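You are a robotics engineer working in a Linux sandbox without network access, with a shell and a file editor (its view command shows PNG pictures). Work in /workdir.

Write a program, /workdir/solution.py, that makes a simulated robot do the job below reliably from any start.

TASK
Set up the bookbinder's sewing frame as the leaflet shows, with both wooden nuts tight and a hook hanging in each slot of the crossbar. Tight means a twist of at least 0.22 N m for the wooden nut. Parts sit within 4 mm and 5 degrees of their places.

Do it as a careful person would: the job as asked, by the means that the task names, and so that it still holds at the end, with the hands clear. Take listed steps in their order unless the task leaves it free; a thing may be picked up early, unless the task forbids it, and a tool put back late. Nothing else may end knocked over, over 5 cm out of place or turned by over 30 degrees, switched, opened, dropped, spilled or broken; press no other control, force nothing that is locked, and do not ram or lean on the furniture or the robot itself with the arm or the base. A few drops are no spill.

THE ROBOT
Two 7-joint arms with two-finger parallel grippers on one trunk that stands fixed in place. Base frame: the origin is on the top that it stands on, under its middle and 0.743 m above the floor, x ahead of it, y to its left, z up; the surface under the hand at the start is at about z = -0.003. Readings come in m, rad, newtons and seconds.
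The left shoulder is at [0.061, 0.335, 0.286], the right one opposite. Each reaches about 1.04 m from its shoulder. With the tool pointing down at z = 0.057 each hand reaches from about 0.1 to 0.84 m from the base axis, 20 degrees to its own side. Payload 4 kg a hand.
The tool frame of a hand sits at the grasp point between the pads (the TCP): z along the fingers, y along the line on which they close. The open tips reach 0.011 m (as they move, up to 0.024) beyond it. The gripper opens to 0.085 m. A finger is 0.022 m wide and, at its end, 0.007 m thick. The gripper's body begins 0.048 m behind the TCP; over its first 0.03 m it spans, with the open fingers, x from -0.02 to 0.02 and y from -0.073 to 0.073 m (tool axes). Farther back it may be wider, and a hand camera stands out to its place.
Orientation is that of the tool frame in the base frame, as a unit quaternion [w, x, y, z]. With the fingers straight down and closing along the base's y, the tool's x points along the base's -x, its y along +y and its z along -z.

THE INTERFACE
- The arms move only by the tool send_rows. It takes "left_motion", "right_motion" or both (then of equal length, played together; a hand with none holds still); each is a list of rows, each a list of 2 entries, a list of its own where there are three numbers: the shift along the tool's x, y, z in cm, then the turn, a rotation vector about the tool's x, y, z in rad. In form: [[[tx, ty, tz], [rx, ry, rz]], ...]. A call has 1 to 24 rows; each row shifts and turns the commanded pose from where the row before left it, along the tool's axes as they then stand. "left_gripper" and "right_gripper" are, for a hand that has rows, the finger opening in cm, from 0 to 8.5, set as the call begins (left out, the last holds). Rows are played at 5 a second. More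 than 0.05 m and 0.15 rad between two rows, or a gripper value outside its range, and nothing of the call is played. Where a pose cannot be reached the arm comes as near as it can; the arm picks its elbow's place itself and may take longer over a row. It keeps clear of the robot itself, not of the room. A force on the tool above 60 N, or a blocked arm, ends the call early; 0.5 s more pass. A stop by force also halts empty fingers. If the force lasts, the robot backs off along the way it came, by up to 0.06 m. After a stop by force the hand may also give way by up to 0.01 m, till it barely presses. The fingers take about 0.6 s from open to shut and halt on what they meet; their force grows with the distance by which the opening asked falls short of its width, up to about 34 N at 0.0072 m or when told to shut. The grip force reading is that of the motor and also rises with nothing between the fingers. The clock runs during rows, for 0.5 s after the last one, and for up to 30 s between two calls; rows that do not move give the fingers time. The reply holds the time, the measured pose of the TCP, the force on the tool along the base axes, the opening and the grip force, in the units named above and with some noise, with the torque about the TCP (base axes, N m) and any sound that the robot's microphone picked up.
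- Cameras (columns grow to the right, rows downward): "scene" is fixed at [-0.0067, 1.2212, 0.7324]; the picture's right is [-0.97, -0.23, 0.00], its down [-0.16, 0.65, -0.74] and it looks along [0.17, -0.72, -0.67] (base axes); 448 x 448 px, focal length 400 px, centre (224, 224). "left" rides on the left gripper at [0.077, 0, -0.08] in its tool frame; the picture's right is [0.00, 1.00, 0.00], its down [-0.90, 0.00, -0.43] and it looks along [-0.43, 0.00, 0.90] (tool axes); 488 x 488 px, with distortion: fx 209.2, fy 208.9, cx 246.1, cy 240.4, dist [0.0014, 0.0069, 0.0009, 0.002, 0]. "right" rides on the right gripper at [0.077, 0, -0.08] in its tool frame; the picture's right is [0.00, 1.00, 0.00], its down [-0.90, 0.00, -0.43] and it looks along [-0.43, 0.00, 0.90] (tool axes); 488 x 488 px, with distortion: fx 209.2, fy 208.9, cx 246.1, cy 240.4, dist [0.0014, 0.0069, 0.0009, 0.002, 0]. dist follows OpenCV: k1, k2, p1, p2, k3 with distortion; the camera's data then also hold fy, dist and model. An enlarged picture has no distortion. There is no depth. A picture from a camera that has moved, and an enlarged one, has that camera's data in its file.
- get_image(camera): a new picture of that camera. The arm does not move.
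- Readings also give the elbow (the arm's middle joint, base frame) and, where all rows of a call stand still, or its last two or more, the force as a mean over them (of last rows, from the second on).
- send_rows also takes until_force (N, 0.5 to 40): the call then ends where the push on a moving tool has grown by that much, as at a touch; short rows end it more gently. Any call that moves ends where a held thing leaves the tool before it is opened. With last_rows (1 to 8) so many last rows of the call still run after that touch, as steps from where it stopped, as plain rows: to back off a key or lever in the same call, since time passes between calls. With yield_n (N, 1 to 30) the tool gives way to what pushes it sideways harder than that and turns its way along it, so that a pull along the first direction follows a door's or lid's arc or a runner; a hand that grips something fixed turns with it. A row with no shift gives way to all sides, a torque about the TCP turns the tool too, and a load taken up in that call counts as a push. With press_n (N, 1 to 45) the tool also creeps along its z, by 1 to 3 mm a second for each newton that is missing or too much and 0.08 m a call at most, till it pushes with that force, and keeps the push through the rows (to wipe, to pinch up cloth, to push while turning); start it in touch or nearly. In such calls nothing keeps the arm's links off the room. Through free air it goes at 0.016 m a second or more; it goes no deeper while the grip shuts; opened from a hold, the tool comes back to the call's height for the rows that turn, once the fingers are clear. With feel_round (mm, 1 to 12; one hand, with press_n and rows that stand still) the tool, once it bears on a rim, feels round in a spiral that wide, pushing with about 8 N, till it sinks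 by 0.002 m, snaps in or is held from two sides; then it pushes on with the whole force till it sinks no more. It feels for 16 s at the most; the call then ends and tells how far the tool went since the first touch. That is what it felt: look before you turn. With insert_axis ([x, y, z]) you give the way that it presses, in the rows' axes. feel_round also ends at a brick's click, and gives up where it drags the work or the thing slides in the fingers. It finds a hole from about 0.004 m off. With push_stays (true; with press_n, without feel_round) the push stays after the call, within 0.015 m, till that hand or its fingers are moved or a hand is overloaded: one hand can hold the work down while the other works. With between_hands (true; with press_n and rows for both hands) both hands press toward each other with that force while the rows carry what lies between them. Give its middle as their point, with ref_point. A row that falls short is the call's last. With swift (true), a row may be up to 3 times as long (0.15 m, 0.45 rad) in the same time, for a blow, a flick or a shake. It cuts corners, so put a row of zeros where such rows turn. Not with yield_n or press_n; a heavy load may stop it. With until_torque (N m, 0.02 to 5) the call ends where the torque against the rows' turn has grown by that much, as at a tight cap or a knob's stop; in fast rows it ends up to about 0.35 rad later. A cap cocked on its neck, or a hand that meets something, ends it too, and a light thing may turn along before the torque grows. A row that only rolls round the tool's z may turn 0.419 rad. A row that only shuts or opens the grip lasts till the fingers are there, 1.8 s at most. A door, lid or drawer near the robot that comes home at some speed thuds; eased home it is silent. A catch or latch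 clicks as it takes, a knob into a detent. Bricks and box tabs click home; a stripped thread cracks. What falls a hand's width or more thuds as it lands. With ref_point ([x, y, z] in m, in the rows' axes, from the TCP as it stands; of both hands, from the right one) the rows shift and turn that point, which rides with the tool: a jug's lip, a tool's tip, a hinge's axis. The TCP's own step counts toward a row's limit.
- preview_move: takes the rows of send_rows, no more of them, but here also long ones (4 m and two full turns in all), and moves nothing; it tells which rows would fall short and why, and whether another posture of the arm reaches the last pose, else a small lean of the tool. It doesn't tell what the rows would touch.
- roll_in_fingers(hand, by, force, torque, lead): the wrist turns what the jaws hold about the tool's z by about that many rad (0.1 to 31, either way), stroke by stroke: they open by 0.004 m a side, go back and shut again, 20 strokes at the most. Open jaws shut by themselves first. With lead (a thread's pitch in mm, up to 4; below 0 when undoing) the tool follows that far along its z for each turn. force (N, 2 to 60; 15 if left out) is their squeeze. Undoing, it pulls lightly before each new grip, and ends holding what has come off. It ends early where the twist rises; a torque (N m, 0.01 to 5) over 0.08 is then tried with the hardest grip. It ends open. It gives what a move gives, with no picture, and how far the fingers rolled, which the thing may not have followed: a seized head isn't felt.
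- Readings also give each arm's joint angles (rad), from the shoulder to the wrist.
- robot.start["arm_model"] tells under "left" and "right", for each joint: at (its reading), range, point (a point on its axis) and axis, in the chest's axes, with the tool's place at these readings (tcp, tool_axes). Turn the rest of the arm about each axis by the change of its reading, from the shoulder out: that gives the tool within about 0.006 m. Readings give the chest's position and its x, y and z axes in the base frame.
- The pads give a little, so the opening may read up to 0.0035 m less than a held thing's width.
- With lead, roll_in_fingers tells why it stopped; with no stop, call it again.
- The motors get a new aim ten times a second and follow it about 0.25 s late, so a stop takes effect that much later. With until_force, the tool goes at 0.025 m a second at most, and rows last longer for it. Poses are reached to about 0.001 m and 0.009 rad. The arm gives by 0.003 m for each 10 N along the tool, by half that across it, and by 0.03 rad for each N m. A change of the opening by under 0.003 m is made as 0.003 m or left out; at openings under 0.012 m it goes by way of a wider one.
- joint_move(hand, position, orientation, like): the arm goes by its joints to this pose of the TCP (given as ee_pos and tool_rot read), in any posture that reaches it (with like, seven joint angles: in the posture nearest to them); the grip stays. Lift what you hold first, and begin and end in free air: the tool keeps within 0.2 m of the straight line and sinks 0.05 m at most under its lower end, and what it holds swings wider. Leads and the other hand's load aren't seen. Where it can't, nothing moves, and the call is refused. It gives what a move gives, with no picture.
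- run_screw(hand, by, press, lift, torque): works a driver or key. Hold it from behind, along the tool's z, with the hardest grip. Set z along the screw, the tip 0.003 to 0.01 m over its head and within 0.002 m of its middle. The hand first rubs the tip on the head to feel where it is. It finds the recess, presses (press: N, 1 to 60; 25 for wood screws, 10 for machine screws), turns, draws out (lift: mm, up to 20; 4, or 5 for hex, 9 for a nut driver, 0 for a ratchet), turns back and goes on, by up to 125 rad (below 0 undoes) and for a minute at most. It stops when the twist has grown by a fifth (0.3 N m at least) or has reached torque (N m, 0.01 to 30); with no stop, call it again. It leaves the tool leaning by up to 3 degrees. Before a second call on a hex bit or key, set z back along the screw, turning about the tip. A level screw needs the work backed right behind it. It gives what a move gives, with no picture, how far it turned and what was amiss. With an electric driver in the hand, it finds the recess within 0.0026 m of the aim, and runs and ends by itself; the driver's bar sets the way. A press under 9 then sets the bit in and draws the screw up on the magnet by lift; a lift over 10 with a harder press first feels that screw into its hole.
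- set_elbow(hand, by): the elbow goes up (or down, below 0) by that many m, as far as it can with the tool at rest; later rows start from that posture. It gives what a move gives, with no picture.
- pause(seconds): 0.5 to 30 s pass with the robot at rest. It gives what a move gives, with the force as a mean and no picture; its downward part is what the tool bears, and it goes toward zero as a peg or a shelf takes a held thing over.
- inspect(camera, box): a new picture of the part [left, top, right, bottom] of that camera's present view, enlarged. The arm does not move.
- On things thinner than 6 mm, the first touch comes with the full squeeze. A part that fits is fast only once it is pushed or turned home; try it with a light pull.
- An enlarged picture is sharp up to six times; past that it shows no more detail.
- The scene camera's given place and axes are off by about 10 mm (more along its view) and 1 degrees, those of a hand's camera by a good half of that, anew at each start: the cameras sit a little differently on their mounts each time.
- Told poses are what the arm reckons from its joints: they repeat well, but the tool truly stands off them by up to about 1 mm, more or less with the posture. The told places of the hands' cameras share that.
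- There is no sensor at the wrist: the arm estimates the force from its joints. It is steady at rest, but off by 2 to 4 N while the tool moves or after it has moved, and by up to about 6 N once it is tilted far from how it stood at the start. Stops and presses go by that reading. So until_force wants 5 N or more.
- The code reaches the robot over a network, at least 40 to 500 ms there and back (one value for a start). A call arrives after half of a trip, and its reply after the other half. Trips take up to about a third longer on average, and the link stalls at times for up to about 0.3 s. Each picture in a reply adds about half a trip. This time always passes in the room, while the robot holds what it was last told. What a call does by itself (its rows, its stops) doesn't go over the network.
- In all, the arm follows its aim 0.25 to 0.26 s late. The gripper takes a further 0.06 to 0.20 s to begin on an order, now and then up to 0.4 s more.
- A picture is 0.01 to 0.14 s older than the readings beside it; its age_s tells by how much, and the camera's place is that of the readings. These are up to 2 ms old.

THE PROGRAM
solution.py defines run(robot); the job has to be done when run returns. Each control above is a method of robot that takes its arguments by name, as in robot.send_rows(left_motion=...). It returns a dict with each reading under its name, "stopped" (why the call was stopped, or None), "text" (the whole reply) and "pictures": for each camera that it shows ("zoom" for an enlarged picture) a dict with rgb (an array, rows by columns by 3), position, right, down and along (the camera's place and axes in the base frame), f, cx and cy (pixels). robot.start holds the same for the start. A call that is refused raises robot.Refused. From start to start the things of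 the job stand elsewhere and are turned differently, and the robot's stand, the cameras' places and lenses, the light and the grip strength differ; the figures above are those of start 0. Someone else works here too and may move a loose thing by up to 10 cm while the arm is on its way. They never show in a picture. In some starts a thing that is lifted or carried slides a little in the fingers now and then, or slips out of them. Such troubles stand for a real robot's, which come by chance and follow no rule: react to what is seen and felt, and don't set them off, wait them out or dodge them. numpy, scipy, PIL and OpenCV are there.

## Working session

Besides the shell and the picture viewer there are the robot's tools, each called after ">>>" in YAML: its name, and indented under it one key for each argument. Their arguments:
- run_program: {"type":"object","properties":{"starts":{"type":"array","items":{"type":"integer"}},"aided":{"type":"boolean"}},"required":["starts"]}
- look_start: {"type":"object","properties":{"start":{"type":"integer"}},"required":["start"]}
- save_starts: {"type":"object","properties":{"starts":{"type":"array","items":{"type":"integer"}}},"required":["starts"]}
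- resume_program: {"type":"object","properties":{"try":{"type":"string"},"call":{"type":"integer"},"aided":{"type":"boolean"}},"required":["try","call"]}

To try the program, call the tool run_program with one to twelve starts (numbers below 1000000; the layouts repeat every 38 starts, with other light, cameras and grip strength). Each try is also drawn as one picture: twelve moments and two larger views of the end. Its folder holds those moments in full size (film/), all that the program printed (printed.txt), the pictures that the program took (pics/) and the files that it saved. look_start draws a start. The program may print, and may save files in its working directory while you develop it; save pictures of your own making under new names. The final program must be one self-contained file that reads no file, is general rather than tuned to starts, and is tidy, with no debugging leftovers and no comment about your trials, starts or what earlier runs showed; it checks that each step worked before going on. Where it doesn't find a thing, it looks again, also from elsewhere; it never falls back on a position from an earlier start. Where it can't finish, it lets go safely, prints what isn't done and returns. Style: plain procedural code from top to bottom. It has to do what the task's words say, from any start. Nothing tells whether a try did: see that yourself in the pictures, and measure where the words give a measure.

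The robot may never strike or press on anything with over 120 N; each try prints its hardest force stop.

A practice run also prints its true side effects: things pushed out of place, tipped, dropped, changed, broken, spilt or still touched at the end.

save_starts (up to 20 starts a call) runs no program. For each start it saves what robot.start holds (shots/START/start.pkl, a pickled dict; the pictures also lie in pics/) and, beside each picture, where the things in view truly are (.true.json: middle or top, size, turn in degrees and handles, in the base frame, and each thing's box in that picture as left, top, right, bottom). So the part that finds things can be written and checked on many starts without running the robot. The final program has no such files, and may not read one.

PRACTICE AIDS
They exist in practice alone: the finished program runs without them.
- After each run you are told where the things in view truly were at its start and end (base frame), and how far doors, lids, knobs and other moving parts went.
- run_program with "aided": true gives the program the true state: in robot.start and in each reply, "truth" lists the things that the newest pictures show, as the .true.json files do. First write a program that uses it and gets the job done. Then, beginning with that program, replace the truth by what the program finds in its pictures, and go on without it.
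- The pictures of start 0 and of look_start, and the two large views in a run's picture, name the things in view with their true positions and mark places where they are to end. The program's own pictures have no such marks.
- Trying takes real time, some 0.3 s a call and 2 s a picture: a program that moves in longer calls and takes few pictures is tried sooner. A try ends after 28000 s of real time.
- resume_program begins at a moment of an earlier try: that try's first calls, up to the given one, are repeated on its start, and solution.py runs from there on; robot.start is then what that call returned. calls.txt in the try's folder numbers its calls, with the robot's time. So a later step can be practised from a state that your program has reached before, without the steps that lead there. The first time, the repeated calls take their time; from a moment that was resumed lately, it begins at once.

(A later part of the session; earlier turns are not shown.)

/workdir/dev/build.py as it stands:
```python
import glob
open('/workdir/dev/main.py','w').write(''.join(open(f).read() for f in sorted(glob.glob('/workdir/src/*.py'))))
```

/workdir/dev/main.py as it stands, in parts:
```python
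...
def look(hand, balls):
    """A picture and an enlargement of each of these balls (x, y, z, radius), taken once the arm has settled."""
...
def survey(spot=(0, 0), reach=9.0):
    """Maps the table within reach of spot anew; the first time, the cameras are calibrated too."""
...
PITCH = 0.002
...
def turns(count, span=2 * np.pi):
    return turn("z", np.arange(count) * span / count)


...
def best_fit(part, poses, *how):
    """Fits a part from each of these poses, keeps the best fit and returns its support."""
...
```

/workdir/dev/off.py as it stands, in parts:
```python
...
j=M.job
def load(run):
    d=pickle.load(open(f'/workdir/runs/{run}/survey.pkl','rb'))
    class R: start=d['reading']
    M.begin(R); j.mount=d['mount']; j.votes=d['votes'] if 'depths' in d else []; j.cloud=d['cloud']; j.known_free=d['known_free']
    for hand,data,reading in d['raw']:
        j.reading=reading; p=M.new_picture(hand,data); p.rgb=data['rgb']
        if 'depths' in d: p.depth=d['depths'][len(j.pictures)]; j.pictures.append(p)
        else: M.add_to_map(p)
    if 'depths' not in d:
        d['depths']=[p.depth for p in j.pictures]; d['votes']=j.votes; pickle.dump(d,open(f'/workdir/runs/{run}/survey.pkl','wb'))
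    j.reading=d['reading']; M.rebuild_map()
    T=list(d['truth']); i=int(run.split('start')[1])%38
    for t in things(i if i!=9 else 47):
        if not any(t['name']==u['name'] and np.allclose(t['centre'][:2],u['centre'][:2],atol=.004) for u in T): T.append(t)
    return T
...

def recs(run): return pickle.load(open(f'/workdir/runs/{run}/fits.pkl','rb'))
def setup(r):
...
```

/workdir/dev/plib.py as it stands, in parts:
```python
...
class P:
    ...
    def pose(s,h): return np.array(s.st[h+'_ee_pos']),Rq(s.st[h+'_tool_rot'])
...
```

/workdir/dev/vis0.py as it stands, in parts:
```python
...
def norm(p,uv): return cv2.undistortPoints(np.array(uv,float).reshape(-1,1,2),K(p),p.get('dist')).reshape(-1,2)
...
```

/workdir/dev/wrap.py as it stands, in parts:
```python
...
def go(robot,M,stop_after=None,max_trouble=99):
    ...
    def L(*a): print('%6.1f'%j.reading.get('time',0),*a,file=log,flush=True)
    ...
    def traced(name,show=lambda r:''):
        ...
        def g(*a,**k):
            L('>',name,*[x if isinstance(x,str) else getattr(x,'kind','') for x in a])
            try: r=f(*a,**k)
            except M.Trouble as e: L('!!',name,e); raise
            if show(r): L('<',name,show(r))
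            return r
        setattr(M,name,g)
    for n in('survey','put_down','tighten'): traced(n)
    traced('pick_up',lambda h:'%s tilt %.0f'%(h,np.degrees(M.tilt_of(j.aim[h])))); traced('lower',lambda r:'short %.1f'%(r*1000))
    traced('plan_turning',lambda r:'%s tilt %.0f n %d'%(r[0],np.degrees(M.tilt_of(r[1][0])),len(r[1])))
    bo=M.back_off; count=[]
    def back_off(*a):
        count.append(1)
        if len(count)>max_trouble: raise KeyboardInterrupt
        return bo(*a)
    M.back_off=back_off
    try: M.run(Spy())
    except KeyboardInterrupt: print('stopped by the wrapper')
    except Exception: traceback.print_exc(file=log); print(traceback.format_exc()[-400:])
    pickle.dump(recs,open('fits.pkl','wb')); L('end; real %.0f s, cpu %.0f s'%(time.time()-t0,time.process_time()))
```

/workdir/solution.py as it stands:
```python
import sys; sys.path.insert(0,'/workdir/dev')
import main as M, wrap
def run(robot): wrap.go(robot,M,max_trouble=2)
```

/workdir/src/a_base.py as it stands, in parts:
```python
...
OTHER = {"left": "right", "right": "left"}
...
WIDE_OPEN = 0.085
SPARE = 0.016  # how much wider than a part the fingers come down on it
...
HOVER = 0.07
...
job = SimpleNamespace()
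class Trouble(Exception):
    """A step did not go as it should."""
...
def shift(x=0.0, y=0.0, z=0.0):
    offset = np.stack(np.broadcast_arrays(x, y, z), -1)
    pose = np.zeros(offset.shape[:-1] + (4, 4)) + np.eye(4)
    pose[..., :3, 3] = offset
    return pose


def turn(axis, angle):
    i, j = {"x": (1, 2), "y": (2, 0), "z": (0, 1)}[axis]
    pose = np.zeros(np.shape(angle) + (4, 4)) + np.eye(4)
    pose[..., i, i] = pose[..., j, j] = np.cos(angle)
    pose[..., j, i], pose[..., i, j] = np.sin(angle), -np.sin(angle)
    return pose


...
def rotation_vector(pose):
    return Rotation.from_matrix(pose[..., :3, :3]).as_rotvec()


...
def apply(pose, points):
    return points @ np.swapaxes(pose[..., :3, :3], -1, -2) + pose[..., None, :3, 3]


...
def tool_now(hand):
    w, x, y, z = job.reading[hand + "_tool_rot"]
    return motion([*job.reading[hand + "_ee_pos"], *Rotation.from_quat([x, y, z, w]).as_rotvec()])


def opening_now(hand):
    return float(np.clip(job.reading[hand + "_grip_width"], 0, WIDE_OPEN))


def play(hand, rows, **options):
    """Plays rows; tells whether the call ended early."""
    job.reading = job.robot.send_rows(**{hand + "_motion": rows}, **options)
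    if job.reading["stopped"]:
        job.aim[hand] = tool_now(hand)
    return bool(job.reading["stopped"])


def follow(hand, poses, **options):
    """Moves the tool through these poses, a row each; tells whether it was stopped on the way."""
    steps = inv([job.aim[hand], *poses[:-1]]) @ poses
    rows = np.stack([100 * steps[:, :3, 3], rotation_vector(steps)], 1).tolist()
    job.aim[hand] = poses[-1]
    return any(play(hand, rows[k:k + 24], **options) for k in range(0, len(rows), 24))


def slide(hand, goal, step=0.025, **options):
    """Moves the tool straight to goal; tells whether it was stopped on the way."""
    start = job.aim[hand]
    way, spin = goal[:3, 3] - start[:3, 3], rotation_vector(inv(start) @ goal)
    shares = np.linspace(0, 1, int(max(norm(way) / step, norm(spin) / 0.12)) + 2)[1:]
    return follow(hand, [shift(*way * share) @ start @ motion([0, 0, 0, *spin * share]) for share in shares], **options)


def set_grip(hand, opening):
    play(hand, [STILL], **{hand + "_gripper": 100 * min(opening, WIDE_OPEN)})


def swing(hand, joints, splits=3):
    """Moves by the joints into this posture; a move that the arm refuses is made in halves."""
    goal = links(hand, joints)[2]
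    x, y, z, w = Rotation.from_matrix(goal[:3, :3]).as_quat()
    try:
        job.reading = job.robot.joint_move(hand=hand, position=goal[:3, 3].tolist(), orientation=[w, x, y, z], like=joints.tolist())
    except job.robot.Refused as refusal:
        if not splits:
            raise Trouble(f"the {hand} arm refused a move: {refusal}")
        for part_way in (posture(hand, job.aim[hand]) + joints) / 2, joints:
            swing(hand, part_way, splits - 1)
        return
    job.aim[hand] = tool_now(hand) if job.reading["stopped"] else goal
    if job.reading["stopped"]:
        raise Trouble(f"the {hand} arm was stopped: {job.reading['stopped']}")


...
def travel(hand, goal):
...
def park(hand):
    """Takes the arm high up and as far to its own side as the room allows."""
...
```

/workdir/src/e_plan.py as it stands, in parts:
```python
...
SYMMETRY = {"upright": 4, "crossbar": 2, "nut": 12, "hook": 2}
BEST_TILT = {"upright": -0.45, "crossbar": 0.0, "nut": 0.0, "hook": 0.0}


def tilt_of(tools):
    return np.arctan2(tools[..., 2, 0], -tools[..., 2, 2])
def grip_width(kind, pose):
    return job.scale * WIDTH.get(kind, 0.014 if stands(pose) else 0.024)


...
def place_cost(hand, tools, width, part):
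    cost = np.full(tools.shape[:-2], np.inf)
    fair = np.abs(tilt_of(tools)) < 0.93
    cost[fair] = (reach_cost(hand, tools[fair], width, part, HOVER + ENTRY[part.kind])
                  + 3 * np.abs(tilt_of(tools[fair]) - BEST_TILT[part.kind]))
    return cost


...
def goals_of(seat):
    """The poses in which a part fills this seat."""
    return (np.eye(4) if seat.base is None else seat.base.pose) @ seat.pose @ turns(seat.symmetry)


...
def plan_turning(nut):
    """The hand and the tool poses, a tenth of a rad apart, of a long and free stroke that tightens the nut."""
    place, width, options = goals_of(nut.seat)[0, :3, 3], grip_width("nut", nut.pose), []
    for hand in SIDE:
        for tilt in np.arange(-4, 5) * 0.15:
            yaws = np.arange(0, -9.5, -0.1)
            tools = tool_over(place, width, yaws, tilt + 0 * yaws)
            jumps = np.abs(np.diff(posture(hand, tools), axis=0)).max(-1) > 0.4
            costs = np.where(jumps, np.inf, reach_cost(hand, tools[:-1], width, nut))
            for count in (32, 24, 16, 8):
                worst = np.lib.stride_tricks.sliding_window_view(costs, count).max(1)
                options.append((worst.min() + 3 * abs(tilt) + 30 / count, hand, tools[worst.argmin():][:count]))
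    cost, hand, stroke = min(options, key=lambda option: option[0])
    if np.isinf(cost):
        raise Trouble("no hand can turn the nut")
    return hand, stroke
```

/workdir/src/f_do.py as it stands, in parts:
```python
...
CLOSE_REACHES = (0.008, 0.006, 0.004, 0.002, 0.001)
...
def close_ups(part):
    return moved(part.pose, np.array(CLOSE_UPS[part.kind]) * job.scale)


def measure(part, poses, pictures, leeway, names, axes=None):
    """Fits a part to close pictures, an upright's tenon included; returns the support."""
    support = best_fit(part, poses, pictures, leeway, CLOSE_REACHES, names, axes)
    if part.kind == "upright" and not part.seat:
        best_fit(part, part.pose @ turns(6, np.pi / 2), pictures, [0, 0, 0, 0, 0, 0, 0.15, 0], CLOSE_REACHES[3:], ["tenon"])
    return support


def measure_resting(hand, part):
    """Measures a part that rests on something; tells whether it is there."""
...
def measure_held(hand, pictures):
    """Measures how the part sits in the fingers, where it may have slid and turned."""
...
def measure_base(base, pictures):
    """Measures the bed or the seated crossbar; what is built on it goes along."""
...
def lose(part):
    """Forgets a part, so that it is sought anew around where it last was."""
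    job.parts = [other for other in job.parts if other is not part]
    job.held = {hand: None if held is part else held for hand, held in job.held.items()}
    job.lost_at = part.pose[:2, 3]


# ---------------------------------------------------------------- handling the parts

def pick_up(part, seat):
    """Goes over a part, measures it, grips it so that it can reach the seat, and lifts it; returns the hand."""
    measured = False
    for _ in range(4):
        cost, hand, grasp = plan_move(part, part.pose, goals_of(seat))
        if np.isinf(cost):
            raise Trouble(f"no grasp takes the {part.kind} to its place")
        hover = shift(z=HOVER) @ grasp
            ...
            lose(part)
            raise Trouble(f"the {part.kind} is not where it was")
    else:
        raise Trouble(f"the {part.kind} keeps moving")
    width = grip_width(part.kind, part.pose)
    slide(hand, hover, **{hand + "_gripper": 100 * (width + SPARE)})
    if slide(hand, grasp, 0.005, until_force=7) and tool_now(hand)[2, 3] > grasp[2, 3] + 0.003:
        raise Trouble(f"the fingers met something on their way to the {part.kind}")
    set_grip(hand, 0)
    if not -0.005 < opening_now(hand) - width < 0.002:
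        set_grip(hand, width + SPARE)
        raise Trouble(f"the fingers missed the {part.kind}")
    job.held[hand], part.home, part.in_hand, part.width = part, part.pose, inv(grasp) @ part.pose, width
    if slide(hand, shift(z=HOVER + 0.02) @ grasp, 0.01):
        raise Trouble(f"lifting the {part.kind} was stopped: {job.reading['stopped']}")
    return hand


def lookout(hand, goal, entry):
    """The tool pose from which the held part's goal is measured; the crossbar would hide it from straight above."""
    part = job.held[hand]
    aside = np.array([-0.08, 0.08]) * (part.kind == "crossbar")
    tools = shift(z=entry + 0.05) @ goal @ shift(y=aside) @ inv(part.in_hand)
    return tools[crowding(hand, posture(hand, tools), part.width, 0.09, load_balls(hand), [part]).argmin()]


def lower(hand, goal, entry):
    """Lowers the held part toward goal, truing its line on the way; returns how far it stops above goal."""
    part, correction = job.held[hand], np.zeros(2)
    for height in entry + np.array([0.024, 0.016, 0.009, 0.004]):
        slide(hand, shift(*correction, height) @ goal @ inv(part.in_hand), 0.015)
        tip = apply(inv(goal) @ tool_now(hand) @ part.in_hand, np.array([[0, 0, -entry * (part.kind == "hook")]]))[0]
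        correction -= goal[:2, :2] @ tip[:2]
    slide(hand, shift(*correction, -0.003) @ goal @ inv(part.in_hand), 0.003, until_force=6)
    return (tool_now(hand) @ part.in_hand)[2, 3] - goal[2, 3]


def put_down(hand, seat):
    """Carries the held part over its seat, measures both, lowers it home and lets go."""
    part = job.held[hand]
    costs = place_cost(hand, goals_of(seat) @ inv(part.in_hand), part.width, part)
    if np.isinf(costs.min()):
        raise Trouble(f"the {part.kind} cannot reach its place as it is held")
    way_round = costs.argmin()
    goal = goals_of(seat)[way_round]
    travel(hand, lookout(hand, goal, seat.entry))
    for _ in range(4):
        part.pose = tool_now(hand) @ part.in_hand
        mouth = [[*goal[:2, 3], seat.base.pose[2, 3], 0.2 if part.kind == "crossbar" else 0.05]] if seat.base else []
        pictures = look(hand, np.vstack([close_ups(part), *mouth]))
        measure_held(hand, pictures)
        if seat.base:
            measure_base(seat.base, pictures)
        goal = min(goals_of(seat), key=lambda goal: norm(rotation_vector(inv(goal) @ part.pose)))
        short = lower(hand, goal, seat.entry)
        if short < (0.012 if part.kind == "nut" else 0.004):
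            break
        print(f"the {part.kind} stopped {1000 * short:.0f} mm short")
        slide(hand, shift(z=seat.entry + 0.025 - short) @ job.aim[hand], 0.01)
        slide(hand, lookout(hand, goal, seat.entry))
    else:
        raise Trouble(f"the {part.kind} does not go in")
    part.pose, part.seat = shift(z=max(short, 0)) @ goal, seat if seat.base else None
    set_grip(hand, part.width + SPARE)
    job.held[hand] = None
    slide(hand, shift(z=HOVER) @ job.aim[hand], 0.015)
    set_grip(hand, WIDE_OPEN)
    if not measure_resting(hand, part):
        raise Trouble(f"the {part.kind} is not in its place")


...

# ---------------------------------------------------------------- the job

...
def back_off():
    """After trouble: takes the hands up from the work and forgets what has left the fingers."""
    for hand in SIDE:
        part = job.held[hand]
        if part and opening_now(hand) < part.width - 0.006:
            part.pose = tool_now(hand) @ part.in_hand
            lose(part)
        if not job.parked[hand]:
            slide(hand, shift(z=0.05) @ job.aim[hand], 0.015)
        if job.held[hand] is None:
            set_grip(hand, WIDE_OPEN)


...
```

```bash
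cd /workdir/runs; grep -l "roll_in\|until_torque" */solution.py; for r in $(grep -l "roll_in\|until_torque" */solution.py | xargs -n1 dirname | tail -2); do echo == $r; tail -22 $r/solution.py | cut -c1-200; head -c 3500 $r/printed.txt; done
```

```text
011_start23/solution.py
== 011_start23
    jgo(b,h,np.r_[t[:2],.32],y2); b.go(h,t+[0,0,.0355*s+.01],down(y2)); b.img(h); b.zoom('scene',t,.17); b.show('crossbar')
    rows(b,h,[[[0,0,.5],[0,0,0]]]*12,'down',until_force=8); print((b.pose(h)[0]-t)*1000); b.zoom('scene',t,.17); b.show('crossbar')
    b.grip(h,.06); b.go(h,np.r_[t[:2],.33],quiet=True); b.img('scene'); b.show('crossbar','frame upright')
    for k,(nut,hole) in enumerate(zip(G('wooden nut'),holes)):
        c=np.r_[nut['centre'][:2],z0+.024]; yaw=best_yaw(h,c,0.7,2)
        jgo(b,h,np.r_[c[:2],.30],yaw); b.go(h,c+[0,0,.05],down(yaw),grip=.065,quiet=True); b.go(h,c,down(yaw),step=.02); b.zoom(h,c,.04); b.grip(h,0)
        b.go(h,np.r_[c[:2],.30],down(yaw),quiet=True); b.zoom(h,b.pose(h)[0]-[0,0,.012],.04)
        y2=best_yaw(h,hole,0,8); t=hole+[0,0,(.177-.026+.02)*s+.024]
        jgo(b,h,np.r_[t[:2],.32],y2); b.go(h,t+[0,0,.0155*s+.01],down(y2)); b.zoom(h,t-[0,0,.02],.04); b.show('wooden nut')
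        rows(b,h,[[[0,0,.4],[0,0,0]]]*8,'down',until_force=6); print((b.pose(h)[0]-t)*1000); b.zoom('scene',t,.05); b.show('wooden nut')
        for i in range(3):
            b.up(robot.roll_in_fingers(hand=h,by=20,torque=0.3,lead=4,force=20)); b.rep(h,'roll'); print((b.pose(h)[0]-t)*1000); b.zoom('scene',t,.05); b.show('wooden nut')
        b.grip(h,.065); b.go(h,np.r_[t[:2],.33],quiet=True); b.img('scene'); b.show('crossbar','frame upright','wooden nut','sewing frame bed')
    for k,hk in enumerate(G('tape hook')):
        c=np.r_[hk['centre'][:2],hk['foot_top_z'][1]-.016*s+.026]; yaw=best_yaw(h,c,np.radians(hk['yaw']),2)
        jgo(b,h,np.r_[c[:2],.33],yaw); b.go(h,c+[0,0,.05],down(yaw),grip=.045,quiet=True); b.go(h,c,down(yaw),step=.02); b.zoom(h,c,.05); b.grip(h,0)
        b.go(h,c+[0,0,.07],down(yaw),step=.01); b.go(h,np.r_[c[:2],.36],down(yaw),quiet=True); b.zoom(h,b.pose(h)[0]-[0,0,.04],.04)
        sl=mid+u*(k-1)*.063*s; y2=best_yaw(h,sl,a,2); t=sl+[0,0,(.177-.026+.02)*s+.026]
        jgo(b,h,np.r_[t[:2],.36],y2); b.go(h,t+[0,0,.052*s+.01],down(y2)); b.zoom(h,t-[0,0,.02],.04); b.show('tape hook')
        rows(b,h,[[[0,0,.5],[0,0,0]]]*15,'down',until_force=6); print((b.pose(h)[0]-t)*1000); b.zoom('scene',t,.05); b.show('tape hook')
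        b.grip(h,.045); b.go(h,np.r_[t[:2],.33],quiet=True)
    b.img('scene'); b.show('crossbar','frame upright','wooden nut','sewing frame bed','tape hook')
0.9558823529411764 [array([0.5375, 0.2115, 0.0265]), array([0.4367, 0.4491, 0.0265])]
JM err [0.2 0.2 0.1] [-0.0042  0.0015  0.0063] t 8.2 p [0.4802, 0.5412, 0.3601] F [0.2, 0.5, -1.2] M [0.0, 0.03, 0.37] w 0.0851 ff 0.1 J [-0.475, 0.382, -0.005, 1.21, 0.0, 1.553, 0.22]  
grip t 12.7 p [0.4797, 0.5414, 0.1897] F [-0.7, 1.5, 0.3] M [-0.38, -0.09, 0.03] w 0.0127 ff 25.1   
JM err [-0.1364 -0.5154  0.4   ] [ 0.0024 -0.0016 -0.0027] t 18.1 p [0.5374, 0.211, 0.4304] F [-0.4, 1.4, -2.2] M [-0.21, -0.25, 0.17] w 0.0127 ff 24.6 J [0.318, 0.459, 0.154, 0.866, -0.068, 1.82, -0.593]  
down t 22.4 p [0.5375, 0.2116, 0.1973] F [-1.3, 1.4, 0.5] M [-0.15, -0.2, 0.16] w 0.0127 ff 24.8  stopped in row 10 (left hand): the force on the tool changed by as much as was asked; the commanded pose now lies on the row's line, as far along as the tool got ["stopped in row 10 (left hand): the force on the tool changed by as much as was asked; the commanded pose now lies on the row's line, as far along as the tool got"]
[ -0.0364   0.0846 -24.3912]
pull t 24.0 p [0.537, 0.2118, 0.2075] F [-1.0, 1.9, -2.0] M [-0.34, -0.24, 0.17] w 0.0127 ff 24.2   
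[ -0.5364   0.2846 -14.1912]
   T frame upright [0.537, 0.212, 0.113] 24.0 0 [0.012, 0.215]
   T frame upright [0.591, 0.524, 0.095] -121.0 0 [-0.006, 0.196]
down t 25.8 p [0.5378, 0.2117, 0.1971] F [-0.7, 0.6, 0.0] M [-0.06, -0.36, 0.1] w 0.0127 ff 25.1  stopped in row 5 (left hand): the force on the tool changed by as much as was asked; the commanded pose now lies on the row's line, as far along as the tool got ["stopped in row 5 (left hand): the force on the tool changed by as much as was asked; the commanded pose now lies on the row's line, as far along as the tool got"]
[  0.2636   0.1846 -24.5912]
grip t 27.8 p [0.5368, 0.2113, 0.197] F [-1.1, 1.0, 0.4] M [-0.18, -0.33, 0.08] w 0.05 ff 0.1   
   T sewing frame bed [0.444, 0.312, 0.01] -67.0 0 [-0.006, 0.026]
   T frame upright [0.538, 0.212, 0.103] 24.0 0 [0.002, 0.204]
   T frame upright [0.591, 0.524, 0.095] -121.0 0 [-0.006, 0.196]
JM err [ 0.2  0.4 -0.1] [-0.001   0.0017  0.0041] t 32.2 p [0.5912, 0.5244, 0.3599] F [-1.1, 1.1, -1.2] M [-0.3, -0.26, 0.07] w 0.05 ff 0.1 J [-0.279, 0.653, 0.19, 0.763, -0.115, 1.737, -0.62]  
grip t 37.1 p [0.5904, 0.5243, 0.1886] F [0.1, 0.1, 0.7] M [-0.22, -0.2, 0.1] w 0.0127 ff 24.6   
JM err [ 0.5067 -0.3869  0.2   ] [ 0.0043 -0.0012  0.0055] t 43.3 p [0.4372, 0.4487, 0.4302] F [-0.1, 2.2, -0.9] M [-0.39, -0.18, 0.12] w 0.0127 ff 24.8 J [-0.34, 0.199, -0.045, 1.239, 0.012, 1.7, -0.108]  
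down t 47.7 p [0.4373, 0.4492, 0.196] F [-0.5, 0.6, -1.2] M [-0.16, -0.14, 0.11] w 0.0127 ff 24.9  stopped in row 10 (left hand): the force on the tool changed by as much as was asked; the commanded pose now lies on the row's line, as far along as the tool got ["stopped in row 10 (left hand): the force on the tool changed by as much as was asked; the commanded pose now lies on the row's line, as far along as the tool got"]
[  0.6067   0.1131 -25.6912]
grip t 50.5 p [0.436, 0.4488, 0.196] F [-0.7, 0.9, -1.5] M [-0.28, -0.15, 0.15] w 0.05 ff 0.0   
   T sewing frame bed [0.444, 0.312, 0.01] -67.0 0 [-0.006, 0.026]
   T frame upright [0.538, 0.212, 0.103] 24.0 0 [0.002, 0.204]
   T frame upright [0.437, 0.449, 0.103] -157.0 0 [0.002, 0.204]
JM err [0.2 0.1 0.3] [ 0.0045  0.0002 -0.0023] t 56.2 p [0.6552, 0.3691, 0.3003] F [-1.2, 1.2, -1.6] M [-0.28, -0.28, 0.16] w 0.05 ff 0.1 J [0.012, 0.737, 0.208, 0.801, -0.134, 1.616, 0.958]  
 err [-0.2  0.  -0
```

```bash
cd /workdir/runs; tail -12 012_start23/solution.py | cut -c1-220; sed -E 's/ J \[[^]]*\]//; s/ p \[[^]]*\]//; s/ F \[[^]]*\]//' 012_start23/printed.txt | cut -c1-110 | head -40; grep "^roll" 011_start23/printed.txt | sed -E 's/ J \[[^]]*\]//; s/ p \[[^]]*\]//' | cut -c1-330 | head -4
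```

```text
    b.up(robot.pause(seconds=0.5)); print(b.st['text'])
    def say(tag):
        r=b.st; n=[t for t in b.truth if t['name']=='wooden nut' and t['centre'][2]>.1]; bed=b.T('sewing frame bed'); up=b.T('frame upright')
        print(tag,r['time'],'Mz',r['left_moment'][2],'F',r['left_force'],'J7',r['left_joint angles'][6],'yaw %.1f'%np.degrees(np.arctan2(*(-b.pose(h)[1][1::-1,0]))),'nut',n and (n[0]['yaw'],n[0]['centre'][2]),'bed',bed a
    def turn(a,n,tag,dz=0,**kw):
        b.up(robot.send_rows(left_motion=[[[0,0,dz],[0,0,a]]]*n+[Z]*2,**kw)); say(tag)
    b.img('scene')
    j7=b.st['left_joint angles'][6]
    turn((-2.3-j7)/14,14,'back'); b.grip(h,0); 
    turn(.3,14,'fwd',dz=.0095)
    b.grip(h,.06); turn(-.3,14,'back'); b.grip(h,0)
    for i in range(34): turn(.08,1,'step')
time: 222.7
left_ee_pos: [0.5373, 0.2122, 0.2166]
left_tool_rot: [-0.002, 0.341, 0.94, -0.007]
left_force: [-1.3, 0.8, -1.0]
left_mean force: [-1.3, 0.8, -0.97]
left_moment: [-0.18, -0.3, 0.26]
left_grip_width: 0.0553
left_finger_force: 0.0
left_joint angles: [-0.342, 0.752, -1.073, 1.452, 0.653, 1.328, 3.068]
left_elbow: [0.3241, 0.4328, 0.5971]
right_ee_pos: [0.376, 0.006, 0.3144]
right_tool_rot: [0.0, 0.001, 1.0, 0.0]
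right_force: [0.3, 0.4, 1.0]
right_mean force: [0.39, 0.42, 0.96]
right_moment: [-0.09, 0.03, -0.02]
right_grip_width: 0.0851
right_finger_force: 0.0
right_joint angles: [0.815, 0.368, 0.002, 1.377, -0.002, 1.396, 2.328]
right_elbow: [0.1683, -0.224, 0.6779]
chest position: [-0.0, -0.0001, 0.2858]
chest axes: [[1.0, 0.0, 0.0], [0.0, 1.0, 0.0], [0.0, 0.0, 1.0]]
back 228.5 Mz 0.21 J7 -1.051 yaw -92.1 nut (-55.0, 0.202) bed -67.0 [22.0, -157.0] 
grip t 230.3 M [0.05, -0.28, 0.19] w 0.038 ff 24.7   
fwd 234.7 Mz 0.14 J7 1.744 yaw 27.3 nut (67.0, 0.201) bed -67.0 [22.0, -157.0] 
grip t 236.7 M [-0.15, -0.18, 0.12] w 0.0608 ff 0.0   
back 241.2 Mz 0.01 J7 -1.105 yaw -92.1 nut (67.0, 0.201) bed -67.0 [22.0, -157.0] 
grip t 243.2 M [-0.02, -0.07, -0.01] w 0.0376 ff 24.7   
step 244.4 Mz -0.03 J7 -1.038 yaw -96.5 nut (63.0, 0.201) bed -67.0 [22.0, -157.0] 
step 245.7 Mz 0.04 J7 -0.967 yaw -101.4 nut (58.0, 0.201) bed -67.0 [22.0, -157.0] 
step 246.9 Mz 0.08 J7 -0.902 yaw -105.8 nut (54.0, 0.201) bed -67.0 [22.0, -157.0] 
step 248.1 Mz 0.05 J7 -0.838 yaw -110.2 nut (49.0, 0.201) bed -67.0 [22.0, -157.0] 
step 249.4 Mz 0.06 J7 -0.764 yaw -115.1 nut (44.0, 0.201) bed -67.0 [22.0, -157.0] 
step 250.6 Mz 0.09 J7 -0.693 yaw -119.5 nut (40.0, 0.201) bed -67.0 [22.0, -157.0] 
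step 251.8 Mz 0.14 J7 -0.623 yaw -124.3 nut (35.0, 0.201) bed -67.0 [22.0, -157.0] 
step 253.1 Mz 0.18 J7 -0.555 yaw -128.6 nut (31.0, 0.201) bed -67.0 [22.0, -157.0] 
step 254.3 Mz 0.21 J7 -0.489 yaw -133.2 nut (27.0, 0.201) bed -67.0 [22.0, -157.0] 
step 255.6 Mz 0.21 J7 -0.419 yaw -137.9 nut (22.0, 0.201) bed -67.0 [22.0, -157.0] 
step 256.8 Mz 0.16 J7 -0.344 yaw -142.6 nut (17.0, 0.201) bed -67.0 [22.0, -157.0] 
step 258.0 Mz -0.03 J7 -0.278 yaw -146.8 nut (13.0, 0.201) bed -67.0 [22.0, -157.0] 
step 259.3 Mz 0.1 J7 -0.209 yaw -151.6 nut (9.0, 0.201) bed -67.0 [22.0, -157.0] 
roll t 161.4 F [0.5, 1.0, 0.3] M [-0.25, 0.05, 0.05] w 0.0553 ff 0.1   ['fingers rolled: 16.406', 'strokes: 6']
roll t 221.3 F [-1.3, 0.8, -1.0] M [-0.18, -0.31, 0.27] w 0.0553 ff 0.3   ['fingers rolled: 12.566', 'strokes: 5']
roll t 261.1 F [0.1, -0.2, -1.2] M [0.03, -0.13, 0.06] w 0.0553 ff 0.0  the twist at the wrist rose to the torque asked for ['fingers rolled: 5.166', 'strokes: 4', 'stopped: the twist at the wrist rose to the torque asked for']
```

```bash
cd /workdir/runs; grep "^step" 012_start23/printed.txt | tail -21 | awk '{print $4,$8,$10,$13,$14}' | paste - - - 
```

```text
0.12 -0.9] -0.14 nut (6.0,	0.01 -1.1] -0.077 nut (2.0,	0.19 0.1] -0.007 nut (-3.0,
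0.49 -0.8] 0.072 nut (-7.0,	0.56 -2.2] 0.131 nut (-10.0,	0.59 -1.3] 0.197 nut (-12.0,
0.77 -0.8] 0.265 nut (-14.0,	0.61 -0.9] 0.335 nut (-14.0,	0.42 -1.3] 0.405 nut (-14.0,
0.18 -1.3] 0.478 nut (-14.0,	0.06 -0.6] 0.548 nut (-14.0,	0.0 -0.5] 0.623 nut (-14.0,
0.47 -1.4] 0.682 nut (-14.0,	0.56 -0.4] 0.75 nut (-14.0,	0.52 -2.4] 0.817 nut (-14.0,
0.4 -0.8] 0.892 nut (-14.0,	0.35 -0.3] 0.963 nut (-14.0,	0.3 -0.8] 1.047 nut (-14.0,
0.45 -1.1] 1.11 nut (-15.0,	0.57 -1.9] 1.175 nut (-15.0,	0.57 -1.1] 1.239 nut (-15.0,
```

```bash
cd /workdir; python - <<'E'
s=open('src/f_do.py').read()
s=s.replace('''        best_fit(part, part.pose @ turns(6, np.pi / 2), pictures, [0, 0, 0, 0, 0, 0, 0.15, 0], CLOSE_REACHES[3:], ["tenon"])
''','''        place = part.pose[:3, 3]
        best_fit(part, part.pose @ turns(6, np.pi / 2), pictures, [0.0005, 0.0005, 0, 0, 0, 0, 0.15, 0], (0.003, 0.002, 0.001), ["tenon"])
        part.pose[:3, 3] = place
''')
s=s.replace('''    set_grip(hand, 0)
    if not -0.005 <''','''    expected = part.pose
    if not measure_resting(hand, part) or norm((part.pose - expected)[:3, 3]) > 0.004:
        raise Trouble(f"the {part.kind} is not between the fingers")
    set_grip(hand, 0)
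    if not -0.005 <''')
s=s.replace("part, part.pose, inv(grasp) @ part.pose, width","part, expected, inv(grasp) @ expected, width")
i=s.index('def lower(hand'); k=s.index('# ---------------------------------------------------------------- the job')
s=s[:i]+'''def lower(hand, goal, entry):
    """Lowers the held part toward goal, truing its line on the way; returns how far it stops above goal.

    Where it meets the rim, it is lifted again and tried a little to each side.
    """
    part, correction = job.held[hand], np.zeros(2)
    for height in entry + np.array([0.024, 0.016, 0.009, 0.004]):
        slide(hand, shift(*correction, height) @ goal @ inv(part.in_hand), 0.015)
        tip = apply(inv(goal) @ tool_now(hand) @ part.in_hand, np.array([[0, 0, -entry * (part.kind == "hook")]]))[0]
        correction -= goal[:2, :2] @ tip[:2]
    for x, y, yaw in SEARCH * [0.0015, 0.0015, YAW_STEP[part.kind]]:
        tool = shift(*correction) @ goal @ shift(x, y) @ turn("z", yaw) @ inv(part.in_hand)
        slide(hand, shift(z=height) @ tool, 0.003)
        slide(hand, shift(z=-0.003) @ tool, 0.003, until_force=6.5)
        short = tool_now(hand)[2, 3] - tool[2, 3]
        if short < PROUD[part.kind] + 0.003:
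            break
        height = min(short, entry) + 0.005
    return short


def put_down(hand, seat):
    """Carries the held part over its seat, measures both, lowers it home and lets go."""
    part = job.held[hand]
    for _ in range(5):
        tools = goals_of(seat) @ inv(part.in_hand)
        costs = place_cost(hand, tools, part.width, part) + 0.3 * norm(rotation_vector(inv(tools) @ job.aim[hand]), axis=1)
        if np.isinf(costs.min()):
            raise Trouble(f"the {part.kind} cannot reach its place as it is held")
        goal = goals_of(seat)[costs.argmin()]
        travel(hand, lookout(hand, goal, seat.entry))
        part.pose = tool_now(hand) @ part.in_hand
        mouth = [[*goal[:2, 3], seat.base.pose[2, 3], 0.2 if part.kind == "crossbar" else 0.05]] if seat.base else []
        pictures = look(hand, np.vstack([close_ups(part), *mouth]))
        measure_held(hand, pictures)
        if seat.base:
            measure_base(seat.base, pictures)
        goal = goals_of(seat)[costs.argmin()]
        if norm(rotation_vector(inv(goal) @ part.pose)) < 0.15:
            short = lower(hand, goal, seat.entry)
            if short < PROUD[part.kind] + 0.003:
                break
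            slide(hand, shift(z=seat.entry + 0.025 - short) @ job.aim[hand], 0.01)
    else:
        raise Trouble(f"the {part.kind} does not go in")
    part.pose, part.seat = shift(z=PROUD[part.kind]) @ goal, seat if seat.base else None
    job.held[hand] = None
    set_grip(hand, part.width + SPARE)
    slide(hand, shift(z=HOVER) @ job.aim[hand], 0.015)
    set_grip(hand, WIDE_OPEN)
    if not measure_resting(hand, part):
        raise Trouble(f"the {part.kind} is not in its place")


def twist_at(hand, tool, opening):
    """Grips the nut, turns on to this pose and lets go; returns the twist that the fingers had held."""
    set_grip(hand, 0)
    follow(hand, [tool, tool])
    held = job.reading[hand + "_moment"][2]
    set_grip(hand, opening)
    return held - job.reading[hand + "_moment"][2]


def tighten(nut):
    """Turns a nut down stroke by stroke; where its twist has stopped a stroke, that twist is measured."""
    hand, stroke = plan_turning(nut)
    park(OTHER[hand])
    travel(hand, shift(z=HOVER) @ stroke[0])
    if not measure_resting(hand, nut):
        raise Trouble("the nut is not on its pin")
    stroke = shift(*(nut.pose - goals_of(nut.seat)[0])[:2, 3]) @ stroke
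    sinking = shift(z=-np.arange(len(stroke)) * TURN_STEP * PITCH / (2 * np.pi)) @ stroke
    opening = grip_width("nut", nut.pose) + SPARE
    set_grip(hand, opening)
    if slide(hand, stroke[0], 0.005, until_force=7):
        raise Trouble("the fingers met something on their way to the nut")
    for _ in range(int(60 / TURN_STEP / len(stroke)) + 2):
        set_grip(hand, 0)
        stopped = follow(hand, sinking[1:], until_torque=0.3)
        set_grip(hand, opening)
        job.aim[hand] = tool_now(hand)
        reached = norm(rotation_vector(inv(stroke) @ job.aim[hand]), axis=1).argmin()
        follow(hand, stroke[:reached + 1:2][::-1], swift=True)
        if stopped and any(twist_at(hand, tool, opening) > TIGHT for tool in stroke[1:4]):
            nut.tight = True
            break
    slide(hand, shift(z=HOVER) @ job.aim[hand], 0.015)
    set_grip(hand, WIDE_OPEN)
    nut.pose = goals_of(nut.seat)[0]
    measure_resting(hand, nut)
    if not nut.tight:
        raise Trouble("the nut does not come tight")


'''+s[k:]
s=s.replace('''handling the parts

''','''handling the parts

SEARCH = np.array([[0, 0, 0], [0, 0, 1], [0, 0, -1], [0, 1, 0], [0, -1, 0], [1, 0, 0], [-1, 0, 0]])
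YAW_STEP = {"upright": 0.04, "crossbar": 0.012, "nut": 0.0, "hook": 0.12}
PROUD = {"upright": 0.0, "crossbar": 0.0, "nut": 0.009, "hook": 0.0}  # how far a part stands over its seat when let go
TIGHT = 0.3  # N m


''')
s=s.replace('''        part = job.held[hand]
        if part and opening_now(hand) < part.width - 0.006:
            part.pose = tool_now(hand) @ part.in_hand
            lose(part)
''','').replace("takes the hands up from the work and forgets what has left the fingers.","takes the hands up from the work.").replace("shift(z=0.05) @ job.aim[hand], 0.015)\n        if job.held","shift(z=HOVER) @ job.aim[hand], 0.015)\n        if job.held")
open('src/f_do.py','w').write(s)

s=open('src/a_base.py').read()
s=s.replace('''def play(hand, rows, **options):
    """Plays rows; tells whether the call ended early."""
    job.reading = job.robot.send_rows(**{hand + "_motion": rows}, **options)
    if job.reading["stopped"]:
        job.aim[hand] = tool_now(hand)
    return bool(job.reading["stopped"])
''','''def note_move(hand, reading):
    """Takes in the reply to a move and checks that a held part is still there; tells whether the move ended early."""
    job.reading, part = reading, job.held[hand]
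    if reading["stopped"]:
        job.aim[hand] = tool_now(hand)
    if part:
        part.pose = tool_now(hand) @ part.in_hand
        if opening_now(hand) < part.width / 2:
            lose(part)
            raise Trouble(f"the {part.kind} slipped out of the fingers")
    return bool(reading["stopped"])


def play(hand, rows, **options):
    return note_move(hand, job.robot.send_rows(**{hand + "_motion": rows}, **options))
''')
s=s.replace("        job.reading = job.robot.joint_move(","        reading = job.robot.joint_move(")
s=s.replace('''    job.aim[hand] = tool_now(hand) if job.reading["stopped"] else goal
    if job.reading["stopped"]:
        raise Trouble(f"the {hand} arm was stopped: {job.reading['stopped']}")''','''    job.aim[hand] = goal
    if note_move(hand, reading):
        raise Trouble(f"the {hand} arm was stopped: {reading['stopped']}")''')
open('src/a_base.py','w').write(s)
s=open('src/f_do.py').read().replace('''        part.pose = tool_now(hand) @ part.in_hand
        mouth''','''        mouth'''); open('src/f_do.py','w').write(s)

s=open('src/e_plan.py').read()
s=s.replace("a tenth of a rad apart, of","TURN_STEP apart, of").replace("np.arange(0, -9.5, -0.1)","np.arange(0, -12, -TURN_STEP)").replace("for count in (32, 24, 16, 8):","for count in (40, 32, 24, 16, 8):").replace("+ 30 / count","+ 60 / count")
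s=s.replace('''"hook": 0.0}

''','''"hook": 0.0}
TURN_STEP = 0.13

''',1)
open('src/e_plan.py','w').write(s)
s=open('dev/wrap.py').read()
s=s.replace("    bo=M.back_off","    traced('twist_at',lambda r:'%.2f'%r)\n    bo=M.back_off")
s=s.replace("L('>',name,*[x","name in('lower','twist_at','plan_turning') or L('>',name,*[x")
s=s.replace("pickle.dump(recs,open('fits.pkl','wb'));","[pickle.dump(recs[k:k+12],open('fits%02d.pkl'%(k//12),'wb')) for k in range(0,len(recs),12)];")
open('dev/wrap.py','w').write(s)
s=open('dev/off.py').read()
s=s.replace("def recs(run): return pickle.load(open(f'/workdir/runs/{run}/fits.pkl','rb'))","def recs(run): return [r for f in sorted(glob.glob(f'/workdir/runs/{run}/fits*.pkl')) for r in pickle.load(open(f,'rb'))]")
s=s.replace("def load(run):\n    d=pickle.load(open(f'/workdir/runs/{run}/survey.pkl','rb'))","def load(run,n=''):\n    d=pickle.load(open(f'/workdir/runs/{run}/survey{n}.pkl','rb')); j.snapshot=d")
open('dev/off.py','w').write(s)
E
python dev/build.py; sed -i 's/max_trouble=2/max_trouble=3/' solution.py; df -h /workdir | tail -1; du -sh runs
```

```text
/dev/vda        252G  2.6G   79G   4% /
1.1G	runs
```

>>> run_program:
  starts: [0,4,6,10]
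  aided: true

```text
start 0: the program ran to its end; ended at 452 s after 330 calls; force stops 0; side effects: sf nut0 is still touched; picture: runs/018_start0/film.png
truly, at the start (base frame, m): sewing frame bed middle [0.341, 0.372, 0.014], turned 169.0 degrees; frame upright middle [0.312, 0.546, 0.102], turned 53.0 degrees; frame upright middle [0.07, 0.58, 0.102], turned 114.0 degrees; crossbar middle [0.37, 0.646, 0.007], turned -4.0 degrees; tape hook middle [0.181, 0.187, 0.053], turned -103.0 degrees; tape hook middle [0.169, 0.134, 0.053], turned -103.0 degrees; tape hook middle [0.156, 0.081, 0.053], turned -103.0 degrees; wooden nut middle [0.195, 0.774, 0.009], turned 150.0 degrees; wooden nut middle [0.185, 0.896, 0.009], turned 32.0 degrees; letter o type middle [0.339, -0.04, 0.014], turned -93.0 degrees; letter a type middle [0.289, -0.037, 0.014], turned -93.0 degrees; letter p type middle [0.337, -0.085, 0.014], turned -93.0 degrees; letter e type middle [0.286, -0.082, 0.014], turned -93.0 degrees; hook stand middle [0.169, 0.134, 0.035], turned -103.0 degrees; letter r type middle [0.334, -0.129, 0.014], turned -93.0 degrees; letter g type middle [0.284, -0.127, 0.014], turned -93.0 degrees
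truly, at the end (base frame, m): sewing frame bed middle [0.341, 0.372, 0.014], turned 169.0 degrees; frame upright middle [0.199, 0.348, 0.11], turned 79.0 degrees; frame upright middle [0.461, 0.296, 0.135], turned 80.0 degrees; crossbar middle [0.327, 0.323, 0.203], turned -11.0 degrees; tape hook middle [0.181, 0.187, 0.053], turned -103.0 degrees; tape hook middle [0.169, 0.134, 0.053], turned -103.0 degrees; tape hook middle [0.156, 0.081, 0.053], turned -103.0 degrees; wooden nut middle [0.464, 0.298, 0.277], turned 80.0 degrees; wooden nut middle [0.185, 0.896, 0.009], turned 32.0 degrees; leaflet middle [0.656, 0.413, 0.135], turned -97.0 degrees; leaflet middle [0.603, -0.395, 0.135], turned -93.0 degrees; steel chase middle [0.29, -0.377, 0.006], turned -93.0 degrees; hook stand middle [0.169, 0.134, 0.035], turned -103.0 degrees
Trouble: the nut does not go in
Trouble: the crossbar is not where it was
Trouble: the crossbar is not where it was
Trouble: the crossbar is not where it was
stopped by the wrapper

start 4: the program ran to its end; ended at 377 s after 174 calls; force stops 0; side effects: none; picture: runs/018_start4/film.png
truly, at the start (base frame, m): sewing frame bed middle [0.451, 0.342, 0.015], turned 133.0 degrees; frame upright middle [0.463, 0.722, 0.11], turned 68.0 degrees; frame upright middle [0.571, 0.758, 0.11], turned -169.0 degrees; crossbar middle [0.782, 0.538, 0.007], turned 51.0 degrees; tape hook middle [0.255, 0.205, 0.057], turned -122.0 degrees; tape hook middle [0.224, 0.155, 0.057], turned -122.0 degrees; tape hook middle [0.193, 0.104, 0.057], turned -122.0 degrees; wooden nut middle [0.412, 0.606, 0.01], turned -13.0 degrees; wooden nut middle [0.601, 0.622, 0.01], turned 80.0 degrees; hook stand middle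 [0.224, 0.155, 0.037], turned -122.0 degrees; leaflet middle [0.649, 0.044, 0.136], turned -135.0 degrees; letter o type middle [0.18, -0.05, 0.013], turned -131.0 degrees; letter a type middle [0.142, -0.017, 0.013], turned -131.0 degrees; letter p type middle [0.151, -0.084, 0.013], turned -131.0 degrees; letter e type middle [0.113, -0.051, 0.013], turned -131.0 degrees; letter r type middle [0.121, -0.118, 0.013], turned -131.0 degrees
truly, at the end (base frame, m): sewing frame bed middle [0.451, 0.342, 0.015], turned 133.0 degrees; frame upright middle [0.511, 0.199, 0.119], turned 43.0 degrees; frame upright middle [0.312, 0.41, 0.119], turned -137.0 degrees; crossbar middle [0.87, 0.545, 0.007], turned 50.0 degrees; tape hook middle [0.255, 0.205, 0.057], turned -122.0 degrees; tape hook middle [0.224, 0.155, 0.057], turned -122.0 degrees; tape hook middle [0.193, 0.104, 0.057], turned -122.0 degrees; wooden nut middle [0.412, 0.606, 0.01], turned -13.0 degrees; wooden nut middle [0.601, 0.622, 0.01], turned 80.0 degrees; leaflet middle [0.171, -0.493, 0.136], turned -131.0 degrees
Trouble: the crossbar is not between the fingers
Trouble: the crossbar is not where it was
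Trouble: a crossbar is not to be seen
Trouble: a crossbar is not to be seen
stopped by the wrapper

start 6: the program ran to its end; ended at 256 s after 129 calls; force stops 0; side effects: sf post0 is still touched; picture: runs/018_start6/film.png
truly, at the start (base frame, m): sewing frame bed middle [0.33, 0.311, 0.013], turned -23.0 degrees; frame upright middle [0.397, 0.657, 0.105], turned -24.0 degrees; frame upright middle [0.144, 0.656, 0.105], turned -117.0 degrees; crossbar middle [0.37, 0.519, 0.006], turned 4.0 degrees; tape hook middle [0.23, 0.089, 0.054], turned -85.0 degrees; tape hook middle [0.235, 0.032, 0.054], turned -85.0 degrees; tape hook middle [0.239, -0.025, 0.054], turned -85.0 degrees; wooden nut middle [0.403, 0.84, 0.008], turned 123.0 degrees; wooden nut middle [0.155, 0.827, 0.008], turned -72.0 degrees; hook stand middle [0.235, 0.032, 0.035], turned -85.0 degrees; upright stand middle [0.328, 0.682, 0.012], turned -90.0 degrees; letter o type middle [0.354, -0.141, 0.013], turned -90.0 degrees; book middle [0.633, 0.756, 0.033], turned -89.0 degrees; letter a type middle [0.302, -0.141, 0.013], turned -90.0 degrees; book middle [0.633, 0.756, 0.008], turned -93.0 degrees; letter p type middle [0.354, -0.187, 0.013], turned -90.0 degrees
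truly, at the end (base frame, m): sewing frame bed middle [0.33, 0.311, 0.013], turned -23.0 degrees; frame upright middle [0.474, 0.306, 0.238], turned -20.0 degrees; frame upright middle [0.221, 0.413, 0.113], turned -113.0 degrees; crossbar middle [0.37, 0.519, 0.006], turned 4.0 degrees; tape hook middle [0.23, 0.089, 0.054], turned -85.0 degrees; tape hook middle [0.235, 0.032, 0.054], turned -85.0 degrees; tape hook middle [0.239, -0.025, 0.054], turned -85.0 degrees; wooden nut middle [0.403, 0.84, 0.008], turned 123.0 degrees; wooden nut middle [0.155, 0.827, 0.008], turned -72.0 degrees; leaflet middle [0.67, 0.312, 0.123], turned -92.0 degrees; steel chase middle [0.321, -0.483, 0.004], turned -90.0 degrees; letter l type middle [0.3, -0.326, 0.013], turned -90.0 degrees; letter y type middle [0.353, -0.326, 0.013], turned -90.0 degrees
Trouble: the upright is not to be seen in the fingers
Trouble: the left arm finds no free way
Trouble: the left arm finds no free way
Trouble: the left arm finds no free way
stopped by the wrapper

start 10: the program ran to its end; ended at 205 s after 94 calls; force stops 0; side effects: none; picture: runs/018_start10/film.png
truly, at the start (base frame, m): sewing frame bed middle [0.305, 0.406, 0.017], turned 3.0 degrees; frame upright middle [0.402, 0.793, 0.108], turned 126.0 degrees; frame upright middle [0.268, 0.563, 0.108], turned 136.0 degrees; crossbar middle [0.073, 0.638, 0.01], turned -4.0 degrees; tape hook middle [0.265, 0.208, 0.058], turned -115.0 degrees; tape hook middle [0.241, 0.157, 0.058], turned -115.0 degrees; tape hook middle [0.217, 0.106, 0.058], turned -115.0 degrees; wooden nut middle [0.149, 0.739, 0.013], turned 91.0 degrees; wooden nut middle [0.146, 0.552, 0.013], turned -178.0 degrees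; upright stand middle [0.222, 0.841, 0.016], turned -85.0 degrees; letter o type middle [0.33, 0.018, 0.016], turned -85.0 degrees; letter p type middle [0.334, -0.025, 0.016], turned -85.0 degrees; letter a type middle [0.281, 0.013, 0.016], turned -85.0 degrees; hook stand middle [0.241, 0.157, 0.039], turned -115.0 degrees; letter e type middle [0.285, -0.029, 0.016], turned -85.0 degrees; letter r type middle [0.338, -0.067, 0.016], turned -85.0 degrees
truly, at the end (base frame, m): sewing frame bed middle [0.305, 0.406, 0.017], turned 3.0 degrees; frame upright middle [0.073, 0.42, 0.072], turned 123.0 degrees; frame upright middle [0.268, 0.563, 0.108], turned 136.0 degrees; crossbar middle [0.073, 0.638, 0.01], turned -4.0 degrees; tape hook middle [0.265, 0.208, 0.058], turned -115.0 degrees; tape hook middle [0.241, 0.157, 0.058], turned -115.0 degrees; tape hook middle [0.217, 0.106, 0.058], turned -115.0 degrees; wooden nut middle [0.149, 0.739, 0.013], turned 91.0 degrees; wooden nut middle [0.146, 0.552, 0.013], turned -178.0 degrees; steel chase middle [0.332, -0.319, 0.009], turned -85.0 degrees; leaflet middle [0.645, -0.289, 0.134], turned -85.0 degrees; packing bar middle [0.438, -0.535, 0.011], turned -82.0 degrees
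Trouble: the upright is not to be seen in the fingers
Trouble: the upright is not to be seen in the fingers
ons) for k in range(0, len(rows), 24))
               ~~~~^^^^^^^^^^^^^^^^^^^^^^^^^^^^^^^^^
  File "/workdir/dev/main.py", line 187, in play
    return note_move(hand, job.robot.send_rows(**{hand + "_motion": rows}, **options))
  File "/workdir/dev/main.py", line 182, in note_move
    raise Trouble(f"the {part.kind} slipped out of the fingers")
main.Trouble: the upright slipped out of the fingers
```

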